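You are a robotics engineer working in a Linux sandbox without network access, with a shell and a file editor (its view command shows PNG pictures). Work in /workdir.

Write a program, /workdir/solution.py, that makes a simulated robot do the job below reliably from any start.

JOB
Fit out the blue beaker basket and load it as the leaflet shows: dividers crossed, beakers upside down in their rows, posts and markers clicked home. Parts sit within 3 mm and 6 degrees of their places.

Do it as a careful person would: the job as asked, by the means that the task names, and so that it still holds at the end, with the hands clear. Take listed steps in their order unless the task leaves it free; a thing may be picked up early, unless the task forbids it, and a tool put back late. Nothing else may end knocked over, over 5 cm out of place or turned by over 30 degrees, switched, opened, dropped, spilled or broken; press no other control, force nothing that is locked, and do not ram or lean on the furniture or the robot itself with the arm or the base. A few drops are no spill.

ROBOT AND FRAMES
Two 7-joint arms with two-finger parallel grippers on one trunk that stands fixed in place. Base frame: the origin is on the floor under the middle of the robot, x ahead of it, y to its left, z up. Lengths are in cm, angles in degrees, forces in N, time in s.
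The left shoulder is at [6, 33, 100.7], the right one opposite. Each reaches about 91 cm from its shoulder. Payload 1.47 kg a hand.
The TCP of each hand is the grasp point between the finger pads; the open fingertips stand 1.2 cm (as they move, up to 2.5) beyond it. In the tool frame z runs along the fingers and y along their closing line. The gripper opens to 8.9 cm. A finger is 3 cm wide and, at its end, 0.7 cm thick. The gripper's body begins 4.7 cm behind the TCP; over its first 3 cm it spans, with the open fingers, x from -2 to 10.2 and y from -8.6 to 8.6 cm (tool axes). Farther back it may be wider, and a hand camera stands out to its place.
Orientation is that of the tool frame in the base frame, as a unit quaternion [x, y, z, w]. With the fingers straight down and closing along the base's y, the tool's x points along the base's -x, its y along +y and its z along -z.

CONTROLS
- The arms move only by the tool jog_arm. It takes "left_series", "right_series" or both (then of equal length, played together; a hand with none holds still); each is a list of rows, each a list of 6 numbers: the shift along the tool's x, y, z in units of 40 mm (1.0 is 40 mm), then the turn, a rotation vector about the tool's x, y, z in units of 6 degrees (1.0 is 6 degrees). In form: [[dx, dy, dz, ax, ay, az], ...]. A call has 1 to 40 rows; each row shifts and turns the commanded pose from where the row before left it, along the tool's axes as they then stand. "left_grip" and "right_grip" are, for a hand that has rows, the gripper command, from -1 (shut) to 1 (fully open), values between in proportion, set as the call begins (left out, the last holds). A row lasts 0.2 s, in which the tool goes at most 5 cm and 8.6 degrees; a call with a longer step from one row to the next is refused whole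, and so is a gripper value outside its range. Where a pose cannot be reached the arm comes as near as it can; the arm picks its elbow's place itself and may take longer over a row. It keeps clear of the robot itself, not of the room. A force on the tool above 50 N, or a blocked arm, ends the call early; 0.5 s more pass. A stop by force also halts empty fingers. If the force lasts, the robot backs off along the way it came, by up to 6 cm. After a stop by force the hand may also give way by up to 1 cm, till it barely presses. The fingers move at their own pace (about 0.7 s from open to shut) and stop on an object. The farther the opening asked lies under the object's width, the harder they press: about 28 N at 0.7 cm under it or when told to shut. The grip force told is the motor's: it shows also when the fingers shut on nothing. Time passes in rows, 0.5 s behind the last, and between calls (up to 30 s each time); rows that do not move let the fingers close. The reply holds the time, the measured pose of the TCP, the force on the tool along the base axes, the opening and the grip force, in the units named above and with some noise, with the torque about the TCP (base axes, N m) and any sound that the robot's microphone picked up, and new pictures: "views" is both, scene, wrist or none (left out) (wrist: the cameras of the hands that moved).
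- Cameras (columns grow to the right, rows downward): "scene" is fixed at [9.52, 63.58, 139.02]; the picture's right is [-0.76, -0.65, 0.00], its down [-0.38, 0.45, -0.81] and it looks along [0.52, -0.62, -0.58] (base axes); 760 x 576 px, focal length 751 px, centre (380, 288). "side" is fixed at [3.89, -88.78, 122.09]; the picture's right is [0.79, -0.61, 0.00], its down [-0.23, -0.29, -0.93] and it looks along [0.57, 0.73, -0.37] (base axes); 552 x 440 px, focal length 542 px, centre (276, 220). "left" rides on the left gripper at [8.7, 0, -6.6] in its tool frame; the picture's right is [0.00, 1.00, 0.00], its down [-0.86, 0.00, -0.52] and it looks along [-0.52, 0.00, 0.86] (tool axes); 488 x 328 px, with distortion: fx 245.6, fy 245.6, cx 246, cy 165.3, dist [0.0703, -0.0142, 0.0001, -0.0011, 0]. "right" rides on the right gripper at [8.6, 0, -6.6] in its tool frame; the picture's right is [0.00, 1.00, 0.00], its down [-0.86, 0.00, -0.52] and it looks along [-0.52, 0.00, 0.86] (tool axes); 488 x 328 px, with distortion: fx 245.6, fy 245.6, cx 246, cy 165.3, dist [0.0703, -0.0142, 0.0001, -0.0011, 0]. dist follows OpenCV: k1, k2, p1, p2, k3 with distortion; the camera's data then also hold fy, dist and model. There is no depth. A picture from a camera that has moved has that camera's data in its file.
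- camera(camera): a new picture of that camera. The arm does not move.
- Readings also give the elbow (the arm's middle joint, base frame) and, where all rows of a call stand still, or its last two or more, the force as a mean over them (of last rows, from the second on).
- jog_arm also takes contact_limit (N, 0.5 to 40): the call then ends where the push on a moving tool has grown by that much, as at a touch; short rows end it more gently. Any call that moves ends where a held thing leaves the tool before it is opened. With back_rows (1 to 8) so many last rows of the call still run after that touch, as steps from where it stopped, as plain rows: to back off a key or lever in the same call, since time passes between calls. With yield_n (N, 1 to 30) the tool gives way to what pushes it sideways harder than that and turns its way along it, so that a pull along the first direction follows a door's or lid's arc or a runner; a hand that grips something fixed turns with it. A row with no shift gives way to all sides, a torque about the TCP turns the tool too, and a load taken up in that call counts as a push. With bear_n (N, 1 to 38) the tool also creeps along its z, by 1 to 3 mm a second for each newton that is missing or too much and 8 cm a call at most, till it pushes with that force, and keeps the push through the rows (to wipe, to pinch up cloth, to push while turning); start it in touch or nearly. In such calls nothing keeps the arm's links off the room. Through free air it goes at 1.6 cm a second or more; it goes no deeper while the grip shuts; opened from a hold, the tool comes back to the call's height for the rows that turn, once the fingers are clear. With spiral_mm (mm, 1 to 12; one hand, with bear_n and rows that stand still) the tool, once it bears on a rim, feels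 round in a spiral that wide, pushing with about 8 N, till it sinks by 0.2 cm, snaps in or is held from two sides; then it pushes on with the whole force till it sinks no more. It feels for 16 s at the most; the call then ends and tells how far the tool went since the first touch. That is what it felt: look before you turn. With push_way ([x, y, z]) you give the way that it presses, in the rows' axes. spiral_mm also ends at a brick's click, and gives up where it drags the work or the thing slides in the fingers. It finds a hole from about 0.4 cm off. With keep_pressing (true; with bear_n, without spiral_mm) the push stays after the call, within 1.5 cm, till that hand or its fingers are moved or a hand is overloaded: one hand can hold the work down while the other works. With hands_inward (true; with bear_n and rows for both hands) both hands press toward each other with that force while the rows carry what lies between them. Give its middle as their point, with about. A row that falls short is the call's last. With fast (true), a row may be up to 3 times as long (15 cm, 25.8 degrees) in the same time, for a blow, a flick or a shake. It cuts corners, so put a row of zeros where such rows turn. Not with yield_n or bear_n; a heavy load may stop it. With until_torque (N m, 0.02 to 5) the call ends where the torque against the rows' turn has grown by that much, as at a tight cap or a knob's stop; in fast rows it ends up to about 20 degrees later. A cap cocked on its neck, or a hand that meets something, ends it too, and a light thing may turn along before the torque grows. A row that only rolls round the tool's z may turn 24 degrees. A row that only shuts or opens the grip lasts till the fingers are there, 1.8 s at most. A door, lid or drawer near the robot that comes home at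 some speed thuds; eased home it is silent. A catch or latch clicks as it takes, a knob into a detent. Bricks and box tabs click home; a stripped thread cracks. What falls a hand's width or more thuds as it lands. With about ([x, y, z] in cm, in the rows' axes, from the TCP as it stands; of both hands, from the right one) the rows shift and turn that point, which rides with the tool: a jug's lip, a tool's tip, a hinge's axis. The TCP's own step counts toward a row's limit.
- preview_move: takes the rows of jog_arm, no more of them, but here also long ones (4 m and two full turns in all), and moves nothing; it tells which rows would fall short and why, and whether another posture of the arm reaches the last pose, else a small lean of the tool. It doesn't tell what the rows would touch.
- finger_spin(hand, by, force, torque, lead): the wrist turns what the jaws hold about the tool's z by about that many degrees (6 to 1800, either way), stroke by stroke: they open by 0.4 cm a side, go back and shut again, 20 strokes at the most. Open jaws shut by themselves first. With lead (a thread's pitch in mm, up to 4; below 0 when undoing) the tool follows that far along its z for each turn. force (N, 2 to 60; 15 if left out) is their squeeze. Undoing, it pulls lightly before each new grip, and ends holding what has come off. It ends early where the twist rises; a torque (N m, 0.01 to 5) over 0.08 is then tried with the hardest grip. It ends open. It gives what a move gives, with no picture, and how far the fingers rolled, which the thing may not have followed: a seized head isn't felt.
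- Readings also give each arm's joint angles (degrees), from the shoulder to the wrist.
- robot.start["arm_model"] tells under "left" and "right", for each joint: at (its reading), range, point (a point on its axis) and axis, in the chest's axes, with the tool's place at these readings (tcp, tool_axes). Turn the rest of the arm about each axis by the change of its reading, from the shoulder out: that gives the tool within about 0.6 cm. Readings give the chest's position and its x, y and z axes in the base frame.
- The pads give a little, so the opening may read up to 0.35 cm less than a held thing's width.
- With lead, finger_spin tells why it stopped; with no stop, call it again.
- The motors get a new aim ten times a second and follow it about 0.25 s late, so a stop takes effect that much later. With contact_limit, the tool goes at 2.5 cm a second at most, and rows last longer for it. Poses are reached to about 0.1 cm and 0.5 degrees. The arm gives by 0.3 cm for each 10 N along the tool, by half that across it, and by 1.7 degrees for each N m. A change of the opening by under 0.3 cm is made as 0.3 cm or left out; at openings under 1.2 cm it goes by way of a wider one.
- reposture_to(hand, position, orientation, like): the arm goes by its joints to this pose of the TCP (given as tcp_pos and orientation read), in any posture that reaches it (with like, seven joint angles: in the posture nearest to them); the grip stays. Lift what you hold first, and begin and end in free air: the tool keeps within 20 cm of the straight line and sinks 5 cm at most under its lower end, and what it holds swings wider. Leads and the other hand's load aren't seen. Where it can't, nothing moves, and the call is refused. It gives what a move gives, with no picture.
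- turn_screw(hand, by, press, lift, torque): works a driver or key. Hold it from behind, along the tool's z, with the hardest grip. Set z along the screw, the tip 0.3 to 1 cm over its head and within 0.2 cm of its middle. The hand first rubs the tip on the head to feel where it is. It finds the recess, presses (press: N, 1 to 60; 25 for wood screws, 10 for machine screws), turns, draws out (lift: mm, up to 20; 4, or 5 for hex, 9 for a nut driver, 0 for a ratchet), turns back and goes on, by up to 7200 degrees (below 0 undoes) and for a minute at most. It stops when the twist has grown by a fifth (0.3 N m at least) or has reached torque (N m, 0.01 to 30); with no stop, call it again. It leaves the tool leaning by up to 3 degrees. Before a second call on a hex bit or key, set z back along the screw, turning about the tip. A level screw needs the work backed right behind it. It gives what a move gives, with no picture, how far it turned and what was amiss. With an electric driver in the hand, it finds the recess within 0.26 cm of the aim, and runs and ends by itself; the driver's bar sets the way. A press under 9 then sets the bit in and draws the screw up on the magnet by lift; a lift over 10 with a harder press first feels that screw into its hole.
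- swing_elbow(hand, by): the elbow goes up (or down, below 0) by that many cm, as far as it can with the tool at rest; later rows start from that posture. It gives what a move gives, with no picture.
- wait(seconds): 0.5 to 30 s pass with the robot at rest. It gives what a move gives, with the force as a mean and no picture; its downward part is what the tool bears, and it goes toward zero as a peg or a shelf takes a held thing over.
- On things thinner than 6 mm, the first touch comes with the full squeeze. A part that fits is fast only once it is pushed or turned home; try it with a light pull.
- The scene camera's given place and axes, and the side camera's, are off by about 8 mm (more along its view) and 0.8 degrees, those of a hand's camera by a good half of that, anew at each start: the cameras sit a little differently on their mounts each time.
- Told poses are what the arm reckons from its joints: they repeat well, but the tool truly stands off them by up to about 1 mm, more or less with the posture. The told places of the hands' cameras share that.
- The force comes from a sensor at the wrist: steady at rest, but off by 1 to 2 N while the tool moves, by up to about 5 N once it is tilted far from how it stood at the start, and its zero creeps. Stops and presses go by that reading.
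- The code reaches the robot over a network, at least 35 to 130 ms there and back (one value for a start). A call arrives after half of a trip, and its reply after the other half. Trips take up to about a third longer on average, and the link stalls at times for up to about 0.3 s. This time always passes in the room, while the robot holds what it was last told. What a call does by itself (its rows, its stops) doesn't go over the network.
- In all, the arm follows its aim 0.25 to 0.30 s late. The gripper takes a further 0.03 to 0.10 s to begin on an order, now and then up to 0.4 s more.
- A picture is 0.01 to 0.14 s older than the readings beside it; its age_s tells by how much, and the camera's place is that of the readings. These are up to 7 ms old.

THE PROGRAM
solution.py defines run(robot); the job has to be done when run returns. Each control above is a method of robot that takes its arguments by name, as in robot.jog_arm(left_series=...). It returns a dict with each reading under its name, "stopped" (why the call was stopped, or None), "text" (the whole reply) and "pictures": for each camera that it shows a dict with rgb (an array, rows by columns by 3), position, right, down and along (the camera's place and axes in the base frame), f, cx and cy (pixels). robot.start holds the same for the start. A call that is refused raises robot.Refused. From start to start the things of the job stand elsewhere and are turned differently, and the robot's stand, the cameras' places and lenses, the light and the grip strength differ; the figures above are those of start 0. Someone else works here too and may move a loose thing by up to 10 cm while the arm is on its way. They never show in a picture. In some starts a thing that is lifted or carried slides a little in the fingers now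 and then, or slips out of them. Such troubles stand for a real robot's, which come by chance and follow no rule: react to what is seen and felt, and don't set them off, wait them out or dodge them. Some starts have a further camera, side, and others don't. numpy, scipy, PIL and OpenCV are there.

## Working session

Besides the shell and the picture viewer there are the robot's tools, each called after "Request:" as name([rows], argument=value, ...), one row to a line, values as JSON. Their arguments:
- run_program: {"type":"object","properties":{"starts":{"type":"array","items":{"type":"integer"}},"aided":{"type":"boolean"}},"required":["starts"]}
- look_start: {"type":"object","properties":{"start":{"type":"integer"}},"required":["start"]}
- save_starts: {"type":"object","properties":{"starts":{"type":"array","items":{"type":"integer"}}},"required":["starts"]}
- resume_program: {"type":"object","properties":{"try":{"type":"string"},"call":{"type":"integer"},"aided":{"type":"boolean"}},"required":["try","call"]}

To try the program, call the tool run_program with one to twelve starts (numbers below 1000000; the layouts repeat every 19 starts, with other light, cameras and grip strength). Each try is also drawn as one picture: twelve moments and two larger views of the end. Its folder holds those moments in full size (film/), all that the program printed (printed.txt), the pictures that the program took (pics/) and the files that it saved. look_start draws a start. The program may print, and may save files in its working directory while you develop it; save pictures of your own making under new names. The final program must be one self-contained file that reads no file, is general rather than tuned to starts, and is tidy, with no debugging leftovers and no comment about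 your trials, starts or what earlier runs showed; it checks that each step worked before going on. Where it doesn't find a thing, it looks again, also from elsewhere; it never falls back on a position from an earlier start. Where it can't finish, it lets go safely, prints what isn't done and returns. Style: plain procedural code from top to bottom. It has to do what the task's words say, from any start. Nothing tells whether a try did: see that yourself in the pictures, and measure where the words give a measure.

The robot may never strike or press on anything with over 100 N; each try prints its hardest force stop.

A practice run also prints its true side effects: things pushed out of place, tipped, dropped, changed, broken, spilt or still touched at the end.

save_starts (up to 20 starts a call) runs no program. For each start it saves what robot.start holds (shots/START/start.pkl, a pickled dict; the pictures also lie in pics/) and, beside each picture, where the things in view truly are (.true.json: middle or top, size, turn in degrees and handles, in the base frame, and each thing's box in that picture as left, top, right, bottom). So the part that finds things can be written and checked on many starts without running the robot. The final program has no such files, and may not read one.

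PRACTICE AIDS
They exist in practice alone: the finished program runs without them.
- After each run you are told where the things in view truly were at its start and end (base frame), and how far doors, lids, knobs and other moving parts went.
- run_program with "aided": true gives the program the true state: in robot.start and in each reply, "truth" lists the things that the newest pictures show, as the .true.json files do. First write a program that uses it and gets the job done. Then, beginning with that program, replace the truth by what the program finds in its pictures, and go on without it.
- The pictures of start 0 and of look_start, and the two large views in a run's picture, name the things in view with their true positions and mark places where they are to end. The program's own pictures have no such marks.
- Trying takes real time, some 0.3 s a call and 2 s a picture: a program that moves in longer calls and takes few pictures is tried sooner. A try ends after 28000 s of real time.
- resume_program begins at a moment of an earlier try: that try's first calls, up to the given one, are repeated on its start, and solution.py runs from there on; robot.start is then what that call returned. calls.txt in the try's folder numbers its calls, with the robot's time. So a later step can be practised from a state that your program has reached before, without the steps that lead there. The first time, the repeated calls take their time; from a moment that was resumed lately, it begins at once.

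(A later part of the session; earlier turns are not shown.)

View /workdir/runs/020_start109/film.png

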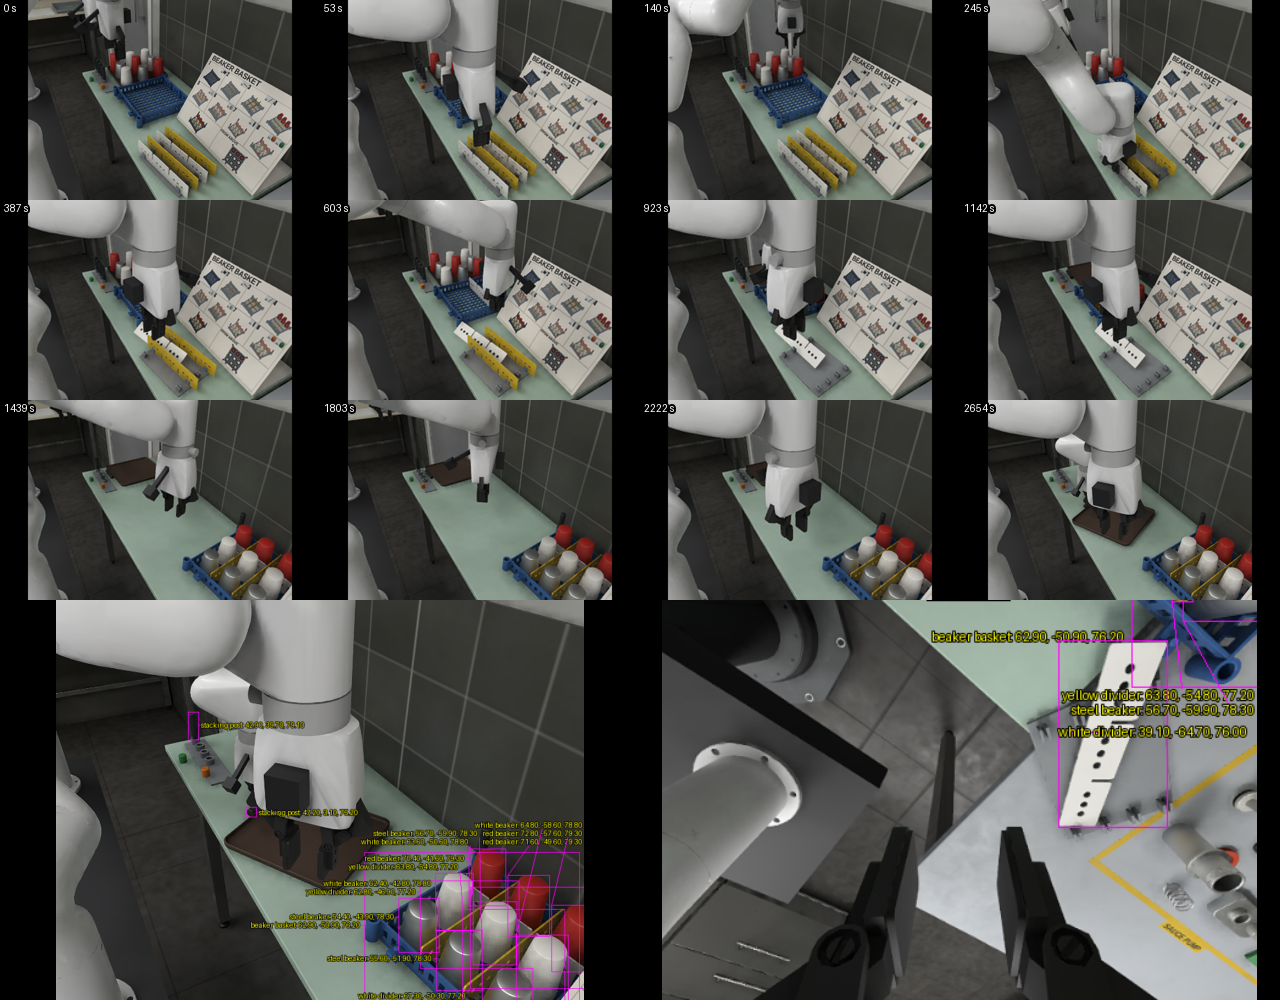

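```bash
cd /workdir && wc -l src/*.py && cat src/a_head.py
```

```text
   309 src/a_head.py
   261 src/b_move.py
   253 src/c_see.py
   282 src/d_find.py
   261 src/e_plan.py
   233 src/f_look.py
   457 src/g_work.py
  2056 total
"""Fit out the blue beaker basket and load it as its leaflet shows.

Every thing is modelled as a few convex solids. The same solids serve to find a thing (their outline is
fitted to the edges in the hand cameras' pictures) and to keep the hands clear of it. Lengths are in cm,
angles in degrees, and a pose is a 4 x 4 matrix in the robot's base frame.
"""
import functools
import itertools

import cv2
import numpy as np
from scipy.optimize import least_squares
from scipy.spatial import ConvexHull
from scipy.spatial.transform import Rotation

HANDS = ("left", "right")
BEAKERS = ("red beaker", "white beaker", "steel beaker")
DIVIDERS = ("white divider", "yellow divider")
MARKERS = ("orange marker", "green marker")
PARTS = BEAKERS + ("post",) + DIVIDERS[::-1] + MARKERS

# The basket's frame: origin on the table under the middle of the floor grid, studs toward -x.
FLOOR, WALL_TOP, WALL_IN, WALL_OUT = 0.5, 4.52, 12.13, 12.49
GROOVE, CELL, SOCKET, POST_FOOT = 4.0, 8.05, 13.15, 2.0
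STUD_X, STUD_Y, TAB_TOP, STUD_TOP = -13.95, 7.0, 3.0, 4.07

HEIGHT = {"red beaker": 9.5, "white beaker": 8.5, "steel beaker": 7.6, "white divider": 5.4,
          "yellow divider": 5.4, "post": 9.0, "orange marker": 2.2, "green marker": 2.2}
TALLEST = 11.5
GRID_BARS = 24
TABLE_DEPTH, TABLE_LENGTH = 44.0, 102.0

# The arm: from the TCP to the wrist's cross link, that link, and from there to the shoulder when stretched.
HAND_LENGTH, WRIST_LINK, STRETCH = 24.7, 7.6, 64.8
FULL_OPEN = 8.9
MOST_TRIES = 8
NO_WAY, ASKEW = "no clear way within reach", "askew in the fingers"


# ---------------------------------------------------------------- poses

def shift(x=0.0, y=0.0, z=0.0):
    pose = np.eye(4)
    pose[:3, 3] = x, y, z
    return pose


def turn(axis, degrees):
    pose = np.eye(4)
    pose[:3, :3] = Rotation.from_euler(axis, degrees, degrees=True).as_matrix()
    return pose


def nudge(steps):
    """The pose for a shift and a rotation vector, given as six numbers; or many such poses."""
    flat = np.array(steps, float).reshape(-1, 6)
    poses = np.tile(np.eye(4), (len(flat), 1, 1))
    poses[:, :3, :3] = Rotation.from_rotvec(flat[:, 3:], degrees=True).as_matrix()
    poses[:, :3, 3] = flat[:, :3]
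    return poses.reshape(np.shape(steps)[:-1] + (4, 4))


def as_step(pose):
    return np.r_[pose[:3, 3], Rotation.from_matrix(pose[:3, :3]).as_rotvec(degrees=True)]


def inverse(pose):
    return np.linalg.inv(pose)


def apply(pose, points):
    return np.asarray(points) @ pose[:3, :3].T + pose[:3, 3]


def apply_each(poses, points):
    poses = np.asarray(poses)
    return points @ poses[:, :3, :3].transpose(0, 2, 1) + poses[:, None, :3, 3]


def raised(pose, by):
    return shift(z=by) @ pose


def unit(vectors):
    return vectors / (np.linalg.norm(vectors, axis=-1, keepdims=True) + 1e-12)


def heading(pose):
    """The turn of a pose about the vertical, told by its y axis."""
    return np.degrees(np.arctan2(-pose[0, 1], pose[1, 1]))


def lean(pose):
    return np.degrees(np.arccos(np.clip(pose[2, 2], -1, 1)))


def apart(first, second):
    """The angle between some directions and others."""
    return np.degrees(np.arccos(np.clip(np.sum(first * second, -1), -1, 1)))


def pointing(yaw, pitch):
    """Fingers down, closing along y; pitched so that the tips lead and the camera trails; then yawed."""
    return turn("z", yaw) @ turn("y", 180 - pitch)


# ---------------------------------------------------------------- shapes

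def solid(corners, spacing=0.4):
    """A convex solid: its face planes, and samples along its edges with the normals of the two faces."""
    corners = np.asarray(corners, float)
    hull = ConvexHull(corners)
    samples = []
    for face, (triangle, neighbours) in enumerate(zip(hull.simplices, hull.neighbors)):
        for k, other in enumerate(neighbours):
            first, second = hull.equations[face, :3], hull.equations[other, :3]
            if other > face and first @ second < 0.99999:
                a, b = corners[np.delete(triangle, k)]
                length = np.linalg.norm(b - a)
                count = max(1, round(np.linalg.norm((b - a) / spacing)))
                samples += [(a + (i + 0.5) / count * (b - a), (b - a) / length, first, second) for i in range(count)]
    return {"planes": np.unique(hull.equations.round(5), axis=0), "edges": np.array(samples),
            "triangles": corners[hull.simplices], "low": corners.min(0), "high": corners.max(0)}


def box(xs, ys, zs, spacing=0.4):
    return solid(list(itertools.product(xs, ys, zs)), spacing)


def revolved(profile, x=0.0, y=0.0, sides=40, spacing=0.3):
    angles = np.arange(sides) * 2 * np.pi / sides
    return solid([(x + r * np.cos(a), y + r * np.sin(a), z) for r, z in profile for a in angles], spacing)


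def basket_shape():
    parts = []
    for bar in np.arange(-11, 12, 2):
        across, along = (bar - 0.3, bar + 0.3), (-12, 12)
        parts += [box(across, along, (0.08, FLOOR), 2 / 3), box(along, across, (0.08, FLOOR), 2 / 3)]
    for side in (-1, 1):
        across, along = (side * WALL_IN, side * WALL_OUT), (-WALL_OUT, WALL_OUT)
        parts += [box(across, along, (0.1, WALL_TOP)), box(along, across, (0.1, WALL_TOP)),
                  box((-14.97, -WALL_OUT), (side * STUD_Y - 1.1, side * STUD_Y + 1.1), (2.35, TAB_TOP), 0.3),
                  revolved([(0.35, TAB_TOP), (0.35, STUD_TOP)], STUD_X, side * STUD_Y, 8)]
        parts += [revolved([(1.2, 0.1), (1.2, WALL_TOP)], side * SOCKET, y, 24)
                  for y in (-SOCKET, SOCKET)]
    return parts


def divider_shape(slots_up):
    outline = [(12.03, 0), (12.03, 5.0), (11.63, 5.4)]
    return [solid([(side * x, y, z if slots_up else 5.4 - z) for x, z in outline
                   for side in (-1, 1) for y in (-0.15, 0.15)], np.array([0.6, 1.0, 0.15]))]


def prism(section, ys, spacing):
    return solid([(x, y, z) for x, z in section for y in ys], spacing)


# The table's origin is its front left corner, the leaflet's the lower left corner of its page. That of the rack,
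# the tray and the holder lies amid the feet of the parts that wait on them. The wall includes its fittings and,
# left of the table, a door's handle.
LEAFLET_PAGE = [prism(((0, 0), (14.4, 26.7), (14.5, 26.7), (0.1, 0)), (0, -42.4), 1.0)]
SHAPES = {
    "basket": basket_shape(),
    "white divider": divider_shape(True),
    "yellow divider": divider_shape(False),
    "post": [revolved([(0.93, 2.5), (0.93, 8.9), (0.84, 9.0)], sides=24, spacing=0.2),
             revolved([(0.5, 0), (0.67, 0.2), (0.67, 2.5)], sides=24, spacing=0.2)],
    "table": [box((0, TABLE_DEPTH), (-TABLE_LENGTH, 0), (-2.0, 0), 1.5)],
    "wall": [box((TABLE_DEPTH - out, 99), ys, zs, 99) for out, ys, zs in
             ((0.5, (-200, 100), (-99, 36)), (2.5, (-200, 100), (36, 99)), (6, (8, 100), (-99, 99)))],
    "leaflet": [prism(((-0.5, 0), (13.7, 27), (15.6, 27), (1.2, 0)), (0.15, -42.8), 1.0),
                box((0, 18.5), (0, -42.4), (0, 0.2), 1.0)],
    "rack": [box((-7.5, 7.5), (-10, 10), (-0.6, -0.1))]
    + [box((x - 0.55, x + 0.55), (y - 0.6, y + 0.6), (0, 2.0)) for x in (-6, -2, 2, 6) for y in (-8.5, 8.5)],
    "tray": [box((-13.3, 13.3), (-12.3, 12.3), (-0.4, -0.1))]
    + [box((12.9 * side, 13.4 * side), (-12.3, 12.3), (-0.4, 0.8)) for side in (-1, 1)]
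    + [box((-13.3, 13.3), (11.9 * side, 12.4 * side), (-0.4, 0.8)) for side in (-1, 1)],
    "holder": [box((-3, 3), (-15.3, 8.7), (-0.6, -0.1))]
    + [revolved([(1.1, 0), (1.1, 1.8)], 0, y, 12) for y in (-6.3, -2.1, 2.1, 6.3)],
}
for name in BEAKERS:
    SHAPES[name] = [revolved([(3.12, 0), (2.305, HEIGHT[name] - 0.15), (2.18, HEIGHT[name])])]
for name in MARKERS:
    SHAPES[name] = [revolved([(0.93, 0), (0.99, 0.08), (0.99, 2.02), (0.83, 2.2)], sides=24, spacing=0.15)]


def new_thing(kind, pose, shape=None):
    return {"kind": kind, "pose": pose, "shape": shape or SHAPES[kind]}


def without(things, *skip):
    return [thing for thing in things if not any(thing is skipped for skipped in skip)]


def family(kind):
    return kind.split()[-1]


def middle(thing):
    """The middle of a thing, in its own frame."""
    return (np.min([part["low"] for part in thing["shape"]], 0) + np.max([part["high"] for part in thing["shape"]], 0)) / 2


def position(thing):
    return apply(thing["pose"], middle(thing))


def upside_down(kind):
    return shift(z=HEIGHT[kind]) @ turn("x", 180)


def fingertips(width):
    """How far the fingertips stand beyond the TCP: the fingers swing forward as they close."""
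    return 1.2 + np.sqrt(5.5 ** 2 - (width / 2 - 0.9) ** 2) - 4.2


@functools.cache
def finger_shape(width):
    tip, pad = fingertips(width), width / 2
    parts = []
    for side in (-1, 1):
        blade = [(1.25, 0, 0), (1.25, 0.7, 0), (1.5, 0, 0.3), (1.5, 0.7, 0.3), (1.5, 0, 4.0), (1.5, 1.1, 4.0)]
        knuckle = [(1.5, 0.2, 4.0), (1.5, 1.6, 3.9), (1.2, 3.1, 5.5), (1.2, 3.2, 6.7), (1.5, 0.5, 5.5)]
        link = [(0.9, 3.2, 5.6), (0.9, 4.2, 7.0), (0.9, 4.0, 9.5), (0.9, 0.8, 7.0)]
        parts += [solid([(k * x, side * (pad + y), tip - z) for x, y, z in corners for k in (-1, 1)])
                  for corners in (blade, knuckle, link)]
    return parts


def palm_shape():
    """The gripper's body, the box on its back, the camera with its bracket, and the wrist."""
    body = [(k * x, side * y, z) for x, y, z in ((2.0, 3.5, -4.7), (3.4, 5.3, -9.0), (3.8, 4.2, -15.0))
            for k in (-1, 1) for side in (-1, 1)]
    mount = shift(8.7, 0, -6.6) @ turn("y", -31)
    camera = apply(mount, list(itertools.product((-1.5, 1.5), (-1.6, 1.6), (-2.2, 0.9))))
    bracket = [(x, y, z + k) for x, z in ((3.0, -11.5), (9.0, -7.8)) for y in (-0.6, 0.6) for k in (-0.6, 0.6)]
    return [solid(body), box((-6.3, -3.0), (-2.2, 2.2), (-12.5, -7.0)), solid(camera), solid(bracket),
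            revolved([(4.6, -15.0), (4.6, -30.0)], sides=12)]


def body_points(thing, count):
    """Some points just under a thing's surface, in its own frame."""
    triangles = np.concatenate([part["triangles"] for part in thing["shape"]])
    chance = np.random.default_rng(0)
    area = np.linalg.norm(np.cross(triangles[:, 1] - triangles[:, 0], triangles[:, 2] - triangles[:, 0]), axis=1)
    chosen = triangles[chance.choice(len(area), count, p=area / area.sum())]
    points = np.einsum("nk,nkj->nj", chance.dirichlet((1, 1, 1), count), chosen)
    return middle(thing) + 0.85 * (points - middle(thing))


def skin(parts, spacing=0.9):
    """Points spread over the surface of some solids, their corners and edges included."""
    points = []
    for a, b, c in np.concatenate([part["triangles"] for part in parts]):
        n = int(np.ceil(max(np.linalg.norm(a - b), np.linalg.norm(b - c), np.linalg.norm(c - a)) / spacing))
        points += [(i * a + j * b + (n - i - j) * c) / n for i in range(n + 1) for j in range(n + 1 - i)]
    points = np.r_[np.concatenate([part["triangles"].reshape(-1, 3) for part in parts]), points]
    return points[np.unique(np.round(points / (0.7 * spacing)), axis=0, return_index=True)[1]]


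PALM = palm_shape()
PALM_SKIN = np.r_[skin(PALM[:4], 1.1), skin(PALM[4:], 2.0)]


@functools.cache
def hand_skin(width):
    return np.r_[skin(finger_shape(width), 0.7), PALM_SKIN]


@functools.cache
def part_skin(kind):
    return skin(SHAPES[kind], 0.6)


def hand_at(pose, width):
    return new_thing("hand", pose, finger_shape(round(width, 1)) + PALM)


def gaps(points, things, far=2.5):
    """For each point, how far it is from the nearest of the things (at most `far`; below 0 inside one)."""
    flat = points.reshape(-1, 3)
    gap = np.full(len(flat), far)
    bounds = flat.min(0, initial=np.inf) - far, flat.max(0, initial=-np.inf) + far
    for thing in things:
        lows, highs = (np.array([part[end] for part in thing["shape"]]) for end in ("low", "high"))
        centre = apply(thing["pose"], (lows.min(0) + highs.max(0)) / 2)
        half = np.abs(thing["pose"][:3, :3]) @ (highs.max(0) - lows.min(0)) / 2
        if (centre + half < bounds[0]).any() or (centre - half > bounds[1]).any():
            continue
        near = np.flatnonzero(flat[:, 2] < centre[2] + half[2] + far)
        for axis in (0, 1):
            near = near[np.abs(flat[near, axis] - centre[axis]) < half[axis] + far]
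        local = (flat[near] - thing["pose"][:3, 3]) @ thing["pose"][:3, :3]
        reached = (lows - far < local.max(0, initial=-np.inf)).all(1) & (highs + far > local.min(0, initial=np.inf)).all(1)
        for part in itertools.compress(thing["shape"], reached):
            close = np.flatnonzero(local[:, 2] < part["high"][2] + far)
            close = close[((local[close] > part["low"] - far) & (local[close] < part["high"] + far)).all(1)]
            if len(close):
                distance = (local[close] @ part["planes"][:, :3].T + part["planes"][:, 3]).max(1)
                gap[near[close]] = np.minimum(gap[near[close]], distance)
    return gap.reshape(points.shape[:-1])


def clearances(poses, points, things, far=2.5):
    """For each pose of a body given by its points, its gap to the things."""
    return gaps(apply_each(poses, points), things, far).min(1)
```

```bash
cd /workdir && cat src/b_move.py
```

```text
# ---------------------------------------------------------------- moving the arms

def note(job, reply):
    """Keep a reply's readings and whatever was heard, and let held things follow the hands."""
    job["readings"].update(reply)
    job["heard"] += " " + str(reply.get("heard", ""))
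    for hand, thing in job["held"].items():
        if thing is not None:
            thing["pose"] = tool(job, hand) @ thing["in hand"]
    return reply


def tool(job, hand):
    pose = shift(*job["readings"][hand + "_tcp_pos"])
    pose[:3, :3] = Rotation.from_quat(job["readings"][hand + "_orientation"]).as_matrix()
    return pose


def opening(job, hand):
    return job["readings"][hand + "_width"]


def force(job, hand):
    return np.array(job["readings"][hand + "_ft_force"])


def rows_through(start, poses, step, angle):
    """Rows for jog_arm that lead straight from pose to pose."""
    rows = []
    for goal in poses:
        way = as_step(inverse(start) @ goal)
        count = max(1, int(np.ceil(max(np.linalg.norm(way[:3]) / step, np.linalg.norm(way[3:]) / angle))))
        for k in range(count):
            along = Rotation.from_rotvec(-way[3:] * k / count, degrees=True).apply(way[:3] / count)
            rows.append(np.r_[along / 4, way[3:] / count / 6].tolist())
        start = goal
    return rows


def jog(job, hand, rows, **options):
    return note(job, job["robot"].jog_arm(**{hand + "_series": rows}, **options))


def glide(job, hand, poses, step=3.0, **options):
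    """Lead the tool through some poses. Tells why it stopped short, or None."""
    rows = rows_through(job["aim"][hand], poses, step, 7.0)
    stopped = None
    while rows and not stopped:
        reply = jog(job, hand, rows[:40], **options)
        stopped = reply["stopped"] or ("fell short" if "short" in reply["text"] else None)
        rows = rows[40:]
    job["aim"][hand] = poses[-1]
    miss = as_step(inverse(poses[-1]) @ tool(job, hand))
    off_aim = np.linalg.norm(miss[:3]) > 0.3 or np.linalg.norm(miss[3:]) > 1.2
    if stopped or (off_aim and np.linalg.norm(force(job, hand)) < 4):
        job["aim"][hand] = tool(job, hand)
    return stopped


def set_fingers(job, hand, width):
    jog(job, hand, [[0.0] * 6], **{hand + "_grip": float(np.clip(2 * width / FULL_OPEN - 1, -1, 1))})
    return opening(job, hand)


def in_reach(job, hand, poses):
    """Whether the arm, from its present posture, can follow a path."""
    rows = rows_through(job["aim"][hand], poses, 60.0, 60.0)
    try:
        return "fall short" not in job["robot"].preview_move(**{hand + "_series": rows})["text"]
    except job["robot"].Refused:
        return False


def arm_strain(job, hand, poses):
    """For each pose: how much the arm could still stretch, how far it is from being folded up, the wrist's
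    bearing from the shoulder, and the hand's roll from the stop where its camera faces the shoulder."""
    poses = np.asarray(poses)
    axis = poses[:, :3, 2]
    arm = poses[:, :3, 3] - HAND_LENGTH * axis - job["shoulder"][hand]
    along = (arm * axis).sum(1)
    across = np.linalg.norm(arm - along[:, None] * axis, axis=1)
    span = np.hypot(across - WRIST_LINK, along)
    bearing = np.degrees(np.arctan2(arm[:, 1], arm[:, 0]))
    roll = (np.degrees(np.arctan2(-poses[:, 0, 1], poses[:, 1, 1])) - bearing) % 360
    return STRETCH - span, np.minimum(span - 15, np.hypot(arm[:, 0], arm[:, 1]) - 14), bearing, roll


def arm_cost(job, hand, poses):
    """A penalty for poses near the limits of the arm; infinite beyond them."""
    stretch, fold, _, roll = arm_strain(job, hand, poses)
    to_stop = np.minimum(roll, 360 - roll)
    to_other_arm = np.linalg.norm(np.asarray(poses)[:, :2, 3] - job["shoulder"][other(hand)][:2], axis=1)
    cost = (0.15 * np.maximum(3 - stretch, 0) ** 2 + 0.02 * np.maximum(8 - fold, 0) ** 2
            + 0.004 * np.maximum(25 - to_stop, 0) ** 2 + 0.05 * np.maximum(27 - to_other_arm, 0) ** 2)
    return np.where((stretch < 0.3) | (fold < 0) | (to_stop < 7), np.inf, cost)


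def present_roll(job, hand):
    wrist = job["readings"][hand + "_joint angles"][6]
    guess = 180 + wrist if hand == "left" else 180 - wrist
    roll = arm_strain(job, hand, [job["aim"][hand]])[3][0]
    return roll + 360 * round((guess - roll) / 360)


def keep_over_table(job, hand, path):
    """Draw a path in from the table's front edge, so that what the hand carries would stay on it if it fell."""
    thing, inward = job["held"][hand], job["table"]["pose"][:3, 0]
    insets = (apply_each(path @ thing["in hand"], middle(thing)[None])[:, 0] - job["table"]["pose"][:3, 3]) @ inward
    path[1:-1, :3, 3] += np.outer(np.maximum(min(3.6 + HEIGHT[thing["kind"]] / 2, insets[[0, -1]].max() + 3) - insets, 0), inward)[1:-1]


def keep_within_reach(job, hand, path):
    """Draw a path in toward the shoulder wherever the arm is too short for it."""
    stretch, _, bearing, _ = arm_strain(job, hand, path)
    path[:, :2, 3] -= np.where(stretch < 0.1, 0.6 - 1.3 * stretch, 0)[:, None] * np.c_[np.cos(np.radians(bearing)), np.sin(np.radians(bearing))]


def slope_is_clear(low, high, points, things):
    """Whether a body has room on the way between two poses, or at least as much as at the lower one."""
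    if np.allclose(low[:2, 3], high[:2, 3]):
        return True
    room = clearances(nudge(np.outer(np.linspace(0, 1, 9), np.r_[high[:3, 3] - low[:3, 3], 0, 0, 0])) @ low, points, things)
    return room.min() > min(room[0] - 0.05, 1.0)


def routes(job, hand, start, goal, points, things, floor):
    """Ways up, across and down that keep the hand's points clear of the things, the lowest above `floor` and the
    straightest first. The hand rolls the way round that its wrist allows. Each is told by its poses across."""
    _, _, bearing, roll = arm_strain(job, hand, [start, goal])
    spin = roll[1] - present_roll(job, hand) + bearing[1] - bearing[0]
    tilts = [turn("z", -heading(pose)) @ shift(*-pose[:3, 3]) @ pose for pose in (start, goal)]
    tilt = as_step(inverse(tilts[0]) @ tilts[1])
    distance = np.linalg.norm(goal[:2, 3] - start[:2, 3])
    count = int(max(distance / 16, abs(spin) / 50, np.linalg.norm(tilt) / 50)) + 1
    shares = np.linspace(0, 1, 9)
    timings = {0: shares, 2: 1 - (1 - shares) ** 2, 2.1: shares ** 2}
    bow = np.minimum(1, 4 * np.minimum(shares, 1 - shares))
    carrying = job["held"][hand] is not None
    choices = itertools.product(np.arange(0, 24, 1.0), (0, 5, -5, 10, 18), timings)
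    for rise, back, timing in sorted(choices, key=lambda o: o[0] + (1.0 if carrying else 0.5) * abs(o[1]) + o[2]):
        ends = np.array([start[:3, 3], goal[:3, 3]])
        ends[:, 2] = np.maximum(ends[:, 2], floor + rise)
        across = nudge(np.outer(timings[timing], (0, 0, 0, 0, 0, spin))) @ turn("z", heading(start)) @ tilts[0]
        across = across @ nudge(np.outer(timings[timing], tilt))
        across[:, :3, 3] = ends[0] + shares[:, None] * (ends[1] - ends[0]) - np.outer(bow, (back, 0, 0))
        if carrying and distance > 5:
            keep_over_table(job, hand, across)
        keep_within_reach(job, hand, across)
        legs = np.array([as_step(step) for step in inverse(across[:-1]) @ across[1:]])
        path = np.r_[(across[:-1, None] @ nudge(legs[:, None] * np.arange(count)[:, None] / count)).reshape(-1, 4, 4), across[-1:]]
        stretch, fold = arm_strain(job, hand, path)[:2]
        if min(stretch.min(), fold.min()) < min(0, stretch[0], fold[0]) or clearances(path, points[::12], things).min() < 0.2:
            continue
        room, along = clearances(path, points, things), np.linspace(0, 4, len(path))
        wanted = np.minimum(1.3, np.minimum(room[0] + along, room[-1] + along[::-1]) - 0.05)
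        higher = clearances(raised(path[[0, -1]], 1.5), points, things)
        if (room < wanted).any() or (room[[0, -1]] <= np.clip(higher - 0.6, 0.2, 1.2)).any():
            continue
        if slope_is_clear(start, across[0], points, things) and slope_is_clear(goal, across[-1], points, things):
            plain = not back and not timing and distance < 5 and abs(spin) < 25 and np.linalg.norm(tilt) < 25
            yield list(across[::8 if plain else 1])


def load_points(job, hand):
    """The hand's points, with those of what it holds."""
    points = hand_skin(round(opening(job, hand), 1))
    thing = job["held"][hand]
    if thing is not None:
        points = np.r_[points, apply(thing["in hand"], part_skin(thing["kind"]))]
    return points


def obstacles(job, hand):
    """What a hand has to keep clear of."""
    return without(job["things"], job["held"][hand]) + [hand_at(tool(job, other(hand)), opening(job, other(hand)))]


def way_out(job, hand, pose, points, things):
    """Where the hand is close to something, a pose with more room a short straight way off, best of all upward."""
    room = clearances([pose], points, things)[0]
    if room > 1.3:
        return pose
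    ways = unit(np.array([(0, 0, 1)] + [(np.cos(a), np.sin(a), up) for up in (1, 0) for a in np.arange(12) * np.pi / 6]))
    poses = nudge(np.c_[ways, 0 * ways][:, None] * np.arange(1, 7)[:, None]) @ pose
    rooms = clearances(poses.reshape(-1, 4, 4), points, things, 1.5).reshape(len(ways), -1)
    usable = np.minimum.accumulate((rooms > room - 0.05) & (arm_strain(job, hand, poses.reshape(-1, 4, 4))[0].reshape(rooms.shape) > 0.2), 1)
    rooms = np.maximum.accumulate(np.where(usable, rooms, room), 1)
    best = (rooms.sum(1) + ways[:, 2]).argmax()
    return poses[best, rooms[best].argmax()] if rooms[best].max() > room + 0.2 else pose


def follow(job, hand, legs):
    """Go along the legs of a way through free air. Tells what went wrong, or None."""
    for leg in legs:
        stopped = glide(job, hand, leg)
        if stopped or np.linalg.norm(force(job, hand)) > 15:
            return stopped or "the hand met something"
    return None


def travel(job, hand, goal):
    """Take the hand to a pose by a clear way: above everything if it is empty, and low if it carries something.
    Tells what went wrong, or None."""
    start, points, things = job["aim"][hand], load_points(job, hand), obstacles(job, hand)
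    far = np.linalg.norm(goal[:3, 3] - start[:3, 3]) > 3
    first, last = (way_out(job, hand, pose, points, things) if far else pose for pose in (start, goal))
    floors = [min(first[2, 3], last[2, 3])]
    if job["held"][hand] is None:
        hanging = max(pose[2, 3] - apply(pose, points)[:, 2].min() for pose in (start, goal))
        floors.insert(0, max(floors[0], job["level"] + TALLEST + hanging))
    for floor in floors:
        for across in itertools.islice(routes(job, hand, first, last, points, things, floor), 0, 9, 3):
            if in_reach(job, hand, [first, *across, last, goal]):
                legs = zip(([first], across[:1], across[1:], [last], [goal]), (start, first, across[0], across[-1], last))
                return follow(job, hand, [leg for leg, before in legs if not np.allclose(leg[-1], before, atol=0.01)])
    return NO_WAY


def park_pose(job, hand, roll):
    side = 1 if hand == "left" else -1
    place = job["shoulder"][hand] + (27, 14 * side, 4)
    return shift(*place) @ pointing(np.degrees(np.arctan2(14 * side, 27)) + roll, 0)


def park(job, hand, roll=None):
    """Draw an empty hand back to its own side. If its arm has strayed from its plain posture, elbow up,
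    or is to have another roll, put that right."""
    present = float(np.clip(present_roll(job, hand), 35, 325))
    goal = park_pose(job, hand, present)
    stuck = np.linalg.norm(goal[:3, 3] - tool(job, hand)[:3, 3]) > 3 and travel(job, hand, goal)
    if not stuck and (roll or abs(job["readings"][hand + "_joint angles"][2]) > 40):
        roll = roll or present
        goal = park_pose(job, hand, roll)
        like = [-27, -35, 0, 135, 0, 80, roll - 180 if hand == "left" else 180 - roll]
        try:
            note(job, job["robot"].reposture_to(hand=hand, position=goal[:3, 3].tolist(), like=like,
                                                orientation=Rotation.from_matrix(goal[:3, :3]).as_quat().tolist()))
            job["aim"][hand] = tool(job, hand)
        except job["robot"].Refused:
            pass


def other(hand):
    return HANDS[1 - HANDS.index(hand)]


def go_and_face(job, hand, point, distance, yaw, pitch=0.0):
    """Aim the hand's camera at a point from about that direction. Tells whether it got there."""
    poses, costs = [], []
    for d_yaw, d_pitch, scale in itertools.product(range(-60, 61, 15), range(-20, 31, 10), (1.0, 0.85, 1.2)):
        pose = pointing(yaw + d_yaw, pitch + d_pitch)
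        camera = pose @ job["mount"][hand]
        sight = camera[:3, 2] - 0.08 * camera[:3, 1]
        poses.append(shift(*(np.asarray(point) - scale * distance * sight - camera[:3, 3])) @ pose)
        costs.append((d_yaw / 30) ** 2 + (d_pitch / 15) ** 2 + 4 * abs(scale - 1))
    costs = costs + arm_cost(job, hand, poses)
    order = [k for k in np.argsort(costs) if np.isfinite(costs[k])]
    points = load_points(job, hand)
    clear = (k for k in order if clearances([poses[k]], points, obstacles(job, hand))[0] > 2.0)
    return any(travel(job, hand, poses[k]) is None for k in itertools.islice(clear, 6))
```

```bash
cd /workdir && cat src/e_plan.py
```

```text
# ---------------------------------------------------------------- planning grips

# How high above its place a part is held for a last look, and how far off the hand stops before it takes one.
HOVER = {"divider": 6.8, "beaker": 6.8, "post": 4.0, "marker": 4.0}
APPROACH = 6.5
# For round parts: how far from an end the fingers cross the axis, how far their tips reach beyond it, and how far
# they may stand to one side of it. The first of each is the best.
ROUND_GRIPS = {"beaker": ((1.8, 0.9), (0.9,), ()),
               "post": ((2.8, 1.2), (1.1, 0.5, 0.0), (-0.5, 0.5)),
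               "marker": ((0.7, 0.4), (0.7, 0.35, 0.0), (-0.35, 0.35, -0.7, 0.7))}


def places():
    """What goes where in the basket's frame, in the leaflet's order."""
    wanted = [("white divider", shift(x, 0, FLOOR) @ turn("z", 90)) for x in (GROOVE, -GROOVE)]
    wanted += [("yellow divider", shift(0, y, FLOOR)) for y in (-GROOVE, GROOVE)]
    wanted += [(kind, shift(x, y, FLOOR)) for kind, x in zip(BEAKERS, (CELL, 0, -CELL)) for y in (-CELL, 0, CELL)]
    wanted += [("post", shift(x, y, POST_FOOT)) for x in (SOCKET, -SOCKET) for y in (-SOCKET, SOCKET)]
    wanted += [(kind, shift(STUD_X, y, TAB_TOP)) for kind, y in zip(MARKERS, (-STUD_Y, STUD_Y))]
    return [{"kind": kind, "pose": pose, "thing": None, "tries": 0} for kind, pose in wanted]


def round_holds(kind):
    """Ways to take a round part across its axis: the pose of the point between the fingertips, a cost,
    and whether the part can be put into the basket so."""
    depths, beyonds, asides = ROUND_GRIPS[family(kind)]
    top = HEIGHT[kind]
    heights = {top - depths[0]: 0, top - depths[1]: 0.9, top / 2: 0.3, depths[0]: 0.4, depths[1]: 1.0}
    for pitch, height, (rank, beyond) in itertools.product(range(-180, 180, 5), heights, enumerate(beyonds)):
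        placing = abs(pitch) <= 60 and height >= top / 2
        if placing and (rank == 0 or abs(pitch) >= 30) or pitch % 15 == 0:
            for aside in (0,) + (asides if abs(pitch) <= 45 and rank == 0 and height > top / 2 else ()):
                tips = shift(aside, 0, height) @ pointing(0, pitch) @ shift(z=beyond)
                yield tips, heights[height] + 0.5 * rank + 0.7 * abs(aside), placing


def divider_holds(kind):
    """Ways to take a divider, told as for a round part: by its faces over any edge, or by its two long edges."""
    top = HEIGHT[kind]
    edges = [(shift(x, 0, top), abs(x) / 3, abs(x) <= 2) for x in (0, -2, 2, -6.5, 6.5, -9.5, 9.5)]
    edges += [(upside_down(kind) @ shift(x, 0, top), 0.3 + abs(x) / 8, False) for x in (0, -3.5, 3.5, -7, 7, -10, 10)]
    edges += [(shift(12.03 * way, 0, top / 2) @ turn("y", 90 * way), 1.5, False) for way in (-1, 1)]
    for (edge, cost, placing), (depth, shallow) in itertools.product(edges, ((3.0, 0), (1.2, 0.9), (0.2, 2.0))):
        for pitch in range(-45, 46, 5 if placing else 15):
            yield edge @ shift(z=-depth) @ pointing(0, pitch) @ shift(z=1.1), cost + shallow, placing and depth > 1
    for x, side, pitch, beyond in itertools.product((0, -3.5, 3.5, -7, 7, -10, 10), (-90, 90), range(-40, 41, 20), (1.3, 0.45)):
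        yield shift(x, 0, top / 2) @ turn("x", side) @ pointing(0, pitch) @ shift(z=beyond), 1.5 - beyond / 2, False


@functools.cache
def grips(kind):
    """All the ways to take a part. Each has the tool's pose in the part's frame, and the fingers' widths."""
    found = []
    for tips, cost, placing in (divider_holds if kind in DIVIDERS else round_holds)(kind):
        local = apply(inverse(tips), part_skin(kind))
        between = local[(np.abs(local[:, 0]) < 1.4) & (local[:, 2] < 0)]
        width = round(2 * np.abs(between[:, 1]).max(), 1)
        pose = tips @ shift(z=-fingertips(width))
        if between[:, 2].min() > -6.0 and clearances([pose], PALM_SKIN, [new_thing(kind, np.eye(4))])[0] > 0.6:
            found.append({"pose": pose, "width": width, "open": round(max(width + 1.3, 2.2), 1), "cost": cost, "placing": placing})
    return found


@functools.cache
def twists(kind, step=10):
    """The turns about its own axis that leave a part as it was."""
    return np.array([turn("z", angle) for angle in range(0, 360, 180 if kind in DIVIDERS else step)])


def backed(tools, by):
    """Tool poses drawn back from what they grip: as nearly straight up as open fingers can slide along it."""
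    tools = np.array(tools)
    closing = tools[..., :3, 1]
    way = (0, 0, 1) - closing * closing[..., 2:] - 2 * np.abs(closing[..., 2:]) * tools[..., :3, 2]
    tools[..., :3, 3] += by * unit(way)
    return tools


def tilt_cost(tools):
    tilt = apart(tools[..., :3, 2], np.array((0, 0, -1)))
    return np.where(tilt < 62, 0.5 * (tilt / 28) ** 2, np.inf)


def stances(job, hand, thing, poses, grip, things, tight=False):
    """The ways for a hand to come to a grip on a part that has one of some poses, and to go again. If it is `tight`,
    the fingertips may touch what it lies on. Gives the part's pose turned to suit each, its cost, and the wrist's roll."""
    poses = (np.asarray(poses)[:, None] @ twists(thing["kind"])).reshape(-1, 4, 4)
    tools = poses @ grip["pose"]
    lever = poses[:, :3, :3] @ (middle(thing) - apply(grip["pose"], (0, 0, fingertips(grip["width"]) - 1)))
    costs = (tilt_cost(tools) + 0.15 * np.linalg.norm(lever[:, :2], axis=1)
             + np.maximum(arm_cost(job, hand, tools), arm_cost(job, hand, backed(tools, APPROACH))))
    for failed in job["failed"][hand]:
        distances = np.linalg.norm(tools[:, :3, 3] - failed[:3, 3], axis=1)
        costs += (distances < 4) + 3 * ((distances < 1.5) & (np.abs(tools[:, :3, 1] @ failed[:3, 1]) > 0.9))
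    points, room = hand_skin(grip["open"]), np.full(len(tools), 9.0)
    first, least = (0.4, 0.08) if tight else (0, 0.25)
    for some, back, rise in [(points[::9], first, 0)] + [(points, back, 0) for back in (first, 1.5, 3.5, APPROACH)] + [(points, APPROACH, 3)]:
        left = np.isfinite(costs) & (room > least)
        if left.any():
            room[left] = np.minimum(room[left], clearances(raised(backed(tools[left], back), rise), some, things, 1.3))
    costs = costs + np.where(room > least, np.maximum(1.3 - room, 0) ** 2, np.inf)
    usable = np.isfinite(costs)
    return poses[usable], costs[usable], arm_strain(job, hand, tools)[3][usable]


def least_tilt_cost(kind, poses, grip):
    return tilt_cost(np.asarray(poses)[:, None] @ twists(kind) @ grip["pose"]).min()


def ways_to_take(job, hand, thing, grip, things):
    """The stances for taking a part as it lies; they are kept until the next step of the work."""
    key = hand, id(grip), thing["pose"].tobytes(), sum(known["pose"] for known in things).tobytes()
    if key not in job["stances"]:
        job["stances"][key] = stances(job, hand, thing, [thing["pose"]], grip, without(things, thing), "fallen" in thing)
    return job["stances"][key]


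def plan_move(job, choices, goals, things, hands=HANDS, placing=True):
    """The best way for one hand to take one of some parts and set it down at one of some poses, or None."""
    best, kind = {"cost": np.inf}, choices[0]["kind"]
    at_goal = things if len(choices) > 1 else without(things, choices[0])
    bounds = [(grip["cost"] + least_tilt_cost(kind, [thing["pose"] for thing in choices], grip), least_tilt_cost(kind, goals, grip), grip)
              for grip in grips(kind) if grip["placing"] or not placing]
    for (to_take, to_put, grip), hand in itertools.product(sorted(bounds, key=lambda bound: bound[0] + bound[1]), hands):
        if to_take + to_put + 0.5 >= best["cost"]:
            break
        if len(choices) == 1 and not len(ways_to_take(job, hand, choices[0], grip, things)[0]):
            continue
        ends, end_costs, end_rolls = stances(job, hand, choices[0], goals, grip, at_goal, not placing)
        for thing in choices if len(ends) and to_take + end_costs.min() < best["cost"] else ():
            starts, start_costs, rolls = ways_to_take(job, hand, thing, grip, things)
            costs = (grip["cost"] + (start_costs + np.abs(rolls - present_roll(job, hand)) / 900)[:, None] + end_costs
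                     + np.abs(rolls[:, None] - end_rolls) / 200 + np.linalg.norm(ends[:, :3, 3] - position(thing), axis=1) / 100)
            if costs.size and costs.min() < best["cost"]:
                first, last = np.unravel_index(costs.argmin(), costs.shape)
                best = {"cost": costs.min(), "hand": hand, "thing": thing, "grip": grip, "start": starts[first], "end": ends[last]}
    return best if np.isfinite(best["cost"]) else None


def picks(job, thing, things):
    """All the ways to pick a part up, the best first."""
    found = []
    for grip, hand in itertools.product(grips(thing["kind"]), HANDS):
        if np.isfinite(least_tilt_cost(thing["kind"], [thing["pose"]], grip)):
            starts, costs, _ = ways_to_take(job, hand, thing, grip, things)
            if len(costs):
                found.append({"cost": grip["cost"] + costs.min(), "hand": hand, "thing": thing, "grip": grip,
                              "start": starts[costs.argmin()]})
    return sorted(found, key=lambda pick: pick["cost"])


def finishing_grips(job, hand, thing, goal):
    """The best grips with which a hand can put a part into its place, each with the whole cost of that."""
    found = []
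    for grip in grips(thing["kind"]):
        if grip["placing"] and least_tilt_cost(thing["kind"], [goal], grip) < 1.4:
            costs = stances(job, hand, thing, [goal], grip, without(job["things"], thing))[1]
            if len(costs):
                found.append((grip["cost"] + costs.min(), grip))
    return sorted(found, key=lambda pair: pair[0])[:40]


def second_grips(kind, held, width, offers):
    """Of some grips and their costs, those that the other hand can take on a part while the first holds it with the
    tool's pose `held` in the part's frame. Gives each with its pose turned to suit, the best first."""
    giver, found = [hand_at(held, width)], []
    for cost, grip in offers:
        tools = twists(kind, 30) @ grip["pose"]
        angles = apart(tools[:, :3, 2], held[:3, 2])
        room = np.where(np.abs(angles - 90) < 26, 9.0, 0)
        for step, ahead, away in ((9, 0, 0), (1, 0, 0), (1, 2, 0), (1, 4.5, 0), (1, 0, 2), (1, 0, 4.5)):
            left = room > 0.6
            if left.any():
                moved = shift(*(away * held[:3, 2])) @ tools[left] @ shift(z=-ahead)
                room[left] = np.minimum(room[left], clearances(moved, hand_skin(grip["open"])[::step], giver))
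        costs = cost + 2 * np.maximum(1.6 - room, 0) ** 2 + ((angles - 85) / 25) ** 2
        found += [(costs[k], {**grip, "pose": tools[k]}) for k in np.flatnonzero(room > 0.6)]
    return sorted(found, key=lambda pair: pair[0])


def meetings(job, thing, tools):
    """Poses low over the table at which both hands can hold a part, given their poses in its frame; the best first."""
    left, right = (tools[hand][:3, 2] for hand in HANDS)
    up, side = -unit(left + right), unit(right - left)
    frame = shift(*(tools["left"][:3, 3] + tools["right"][:3, 3]) / 2)
    frame[:3, :3] = np.c_[np.cross(side, up), side, up]
    choices = np.array(list(itertools.product((9, 15, 21), (-24, -12, 0, 12, 24), (7, 10, 13, 16, 19, 23), (-30, 0, 30), (0, -15))))
    poses = np.array([shift(job["table"]["pose"][0, 3] + x, y, job["level"] + z) @ turn("z", yaw) @ turn("y", pitch)
                      for x, y, z, yaw, pitch in choices]) @ inverse(frame)
    costs = choices[:, 2] / 6 + np.abs(choices[:, 3]) / 60 + np.abs(choices[:, 4]) / 30 + np.abs(choices[:, 0] - 15) / 12
    for hand in HANDS:
        costs += tilt_cost(poses @ tools[hand]) / 3
        costs += np.maximum(*(arm_cost(job, hand, poses @ tools[hand] @ shift(z=-back)) for back in (0, APPROACH)))
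    points = np.concatenate([apply(tools[hand], hand_skin(6.0)[::3]) for hand in HANDS] + [part_skin(thing["kind"])[::3]])
    for k in np.argsort(costs)[:np.isfinite(costs).sum()]:
        if clearances([poses[k]], points, without(job["things"], thing))[0] > 2.2:
            yield poses[k]


def plan_pass(job, hand, thing, held, width, finishing, twice):
    """A grip for the other hand on a part that this one holds, with which it can put the part into its place or,
    with `twice`, hand it back for that. Gives the cost and the grip, or None."""
    kind = thing["kind"]
    offers = [(grip["cost"], grip) for grip in grips(kind) if grip["cost"] < 1.3][::3] if twice else finishing[other(hand)]
    for cost, grip in second_grips(kind, held, width, offers)[:12]:
        if next(meetings(job, thing, {hand: held, other(hand): grip["pose"]}), None) is not None:
            if not twice or plan_pass(job, other(hand), thing, grip["pose"], grip["open"], finishing, False):
                return cost, grip
    return None


def plan_relay(job, thing, goal):
    """A way to pick a part up from which it can be passed from hand to hand and then put into its place, or None."""
    ways, best = picks(job, thing, job["things"]), {"cost": np.inf}
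    finishing = {hand: finishing_grips(job, hand, thing, goal) for hand in HANDS if ways}
    for twice, count in ((False, 30), (True, 5)):
        for way in [way for way in ways if finishing[way["hand"] if twice else other(way["hand"])]][:count]:
            if way["cost"] + 5 * twice < best["cost"]:
                passed = plan_pass(job, way["hand"], thing, way["grip"]["pose"], way["grip"]["open"], finishing, twice)
                if passed and way["cost"] + passed[0] + 5 * twice < best["cost"]:
                    best = {**way, "cost": way["cost"] + passed[0] + 5 * twice, "finishing": finishing}
    return best if np.isfinite(best["cost"]) else None


def spots(job, thing):
    """Some free level places on the tray and the table for a part to stand on, the most open ones first."""
    poses = on_table(job, 2.5, 0)
    inset = apply(inverse(job["table"]["pose"]), poses[:, :3, 3])
    poses = poses[(inset[:, 0] > 4) & (np.abs(inset[:, 1] + TABLE_LENGTH / 2) < TABLE_LENGTH / 2 - 7)]
    for tray in [thing for thing in job["things"] if thing["kind"] == "tray"]:
        poses = np.r_[poses, [tray["pose"] @ shift(x, y) for x in (-9, 0, 9) for y in (-8.2, 0, 8.2)]]
    others, radius = without(job["things"], thing), max(thing["shape"][0]["high"][0] + 0.4, 2.5)
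    column = skin([revolved([(radius, 0.2), (radius + 1, 4), (radius + 1, 10)], sides=12)], 1.5)
    poses = poses[clearances(poses, column, others) > 0.1]
    openness = np.minimum(gaps(poses[:, :3, 3] + (0, 0, 5), without(others, job["table"]), 12), 12)
    to_edge = np.minimum(apply(inverse(job["table"]["pose"]), poses[:, :3, 3])[:, 0], 10)
    return peaks(poses, 20 + openness + to_edge - np.linalg.norm(poses[:, :3, 3] - position(thing), axis=1) / 8, 7, 10)


def plan_aside(job, thing, goal=None, later=None):
    """A way to stand a beaker or a marker on a free spot. If there is a goal, it has to be able to go there from that
    spot, among the things as they are or as they will be `later`."""
    free = spots(job, thing) if thing["kind"] in BEAKERS + MARKERS else []
    for _ in range(3):
        plan = plan_move(job, [thing], free, job["things"], placing=False) if free else None
        if not plan or goal is None:
            return plan
        if plan_move(job, [new_thing(thing["kind"], plan["end"])], [goal], without(later or job["things"], thing)):
            return plan
        free = [spot for spot in free if np.linalg.norm(spot[:3, 3] - plan["end"][:3, 3]) > 9]
    return None


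def plan_laying(job, thing):
    """A way to lay a round part on its side on an open spot, with its top toward the robot."""
    radius = thing["shape"][0]["high"][0]
    goals = [shift(*spot[:3, 3]) @ shift(z=radius) @ turn("z", yaw) @ turn("y", 90) @ shift(*-middle(thing))
             for spot in spots(job, thing)[:3] for yaw in (150, 180, 210)]
    return plan_move(job, [thing], goals, job["things"], placing=False) if goals and thing["kind"] not in DIVIDERS else None
```

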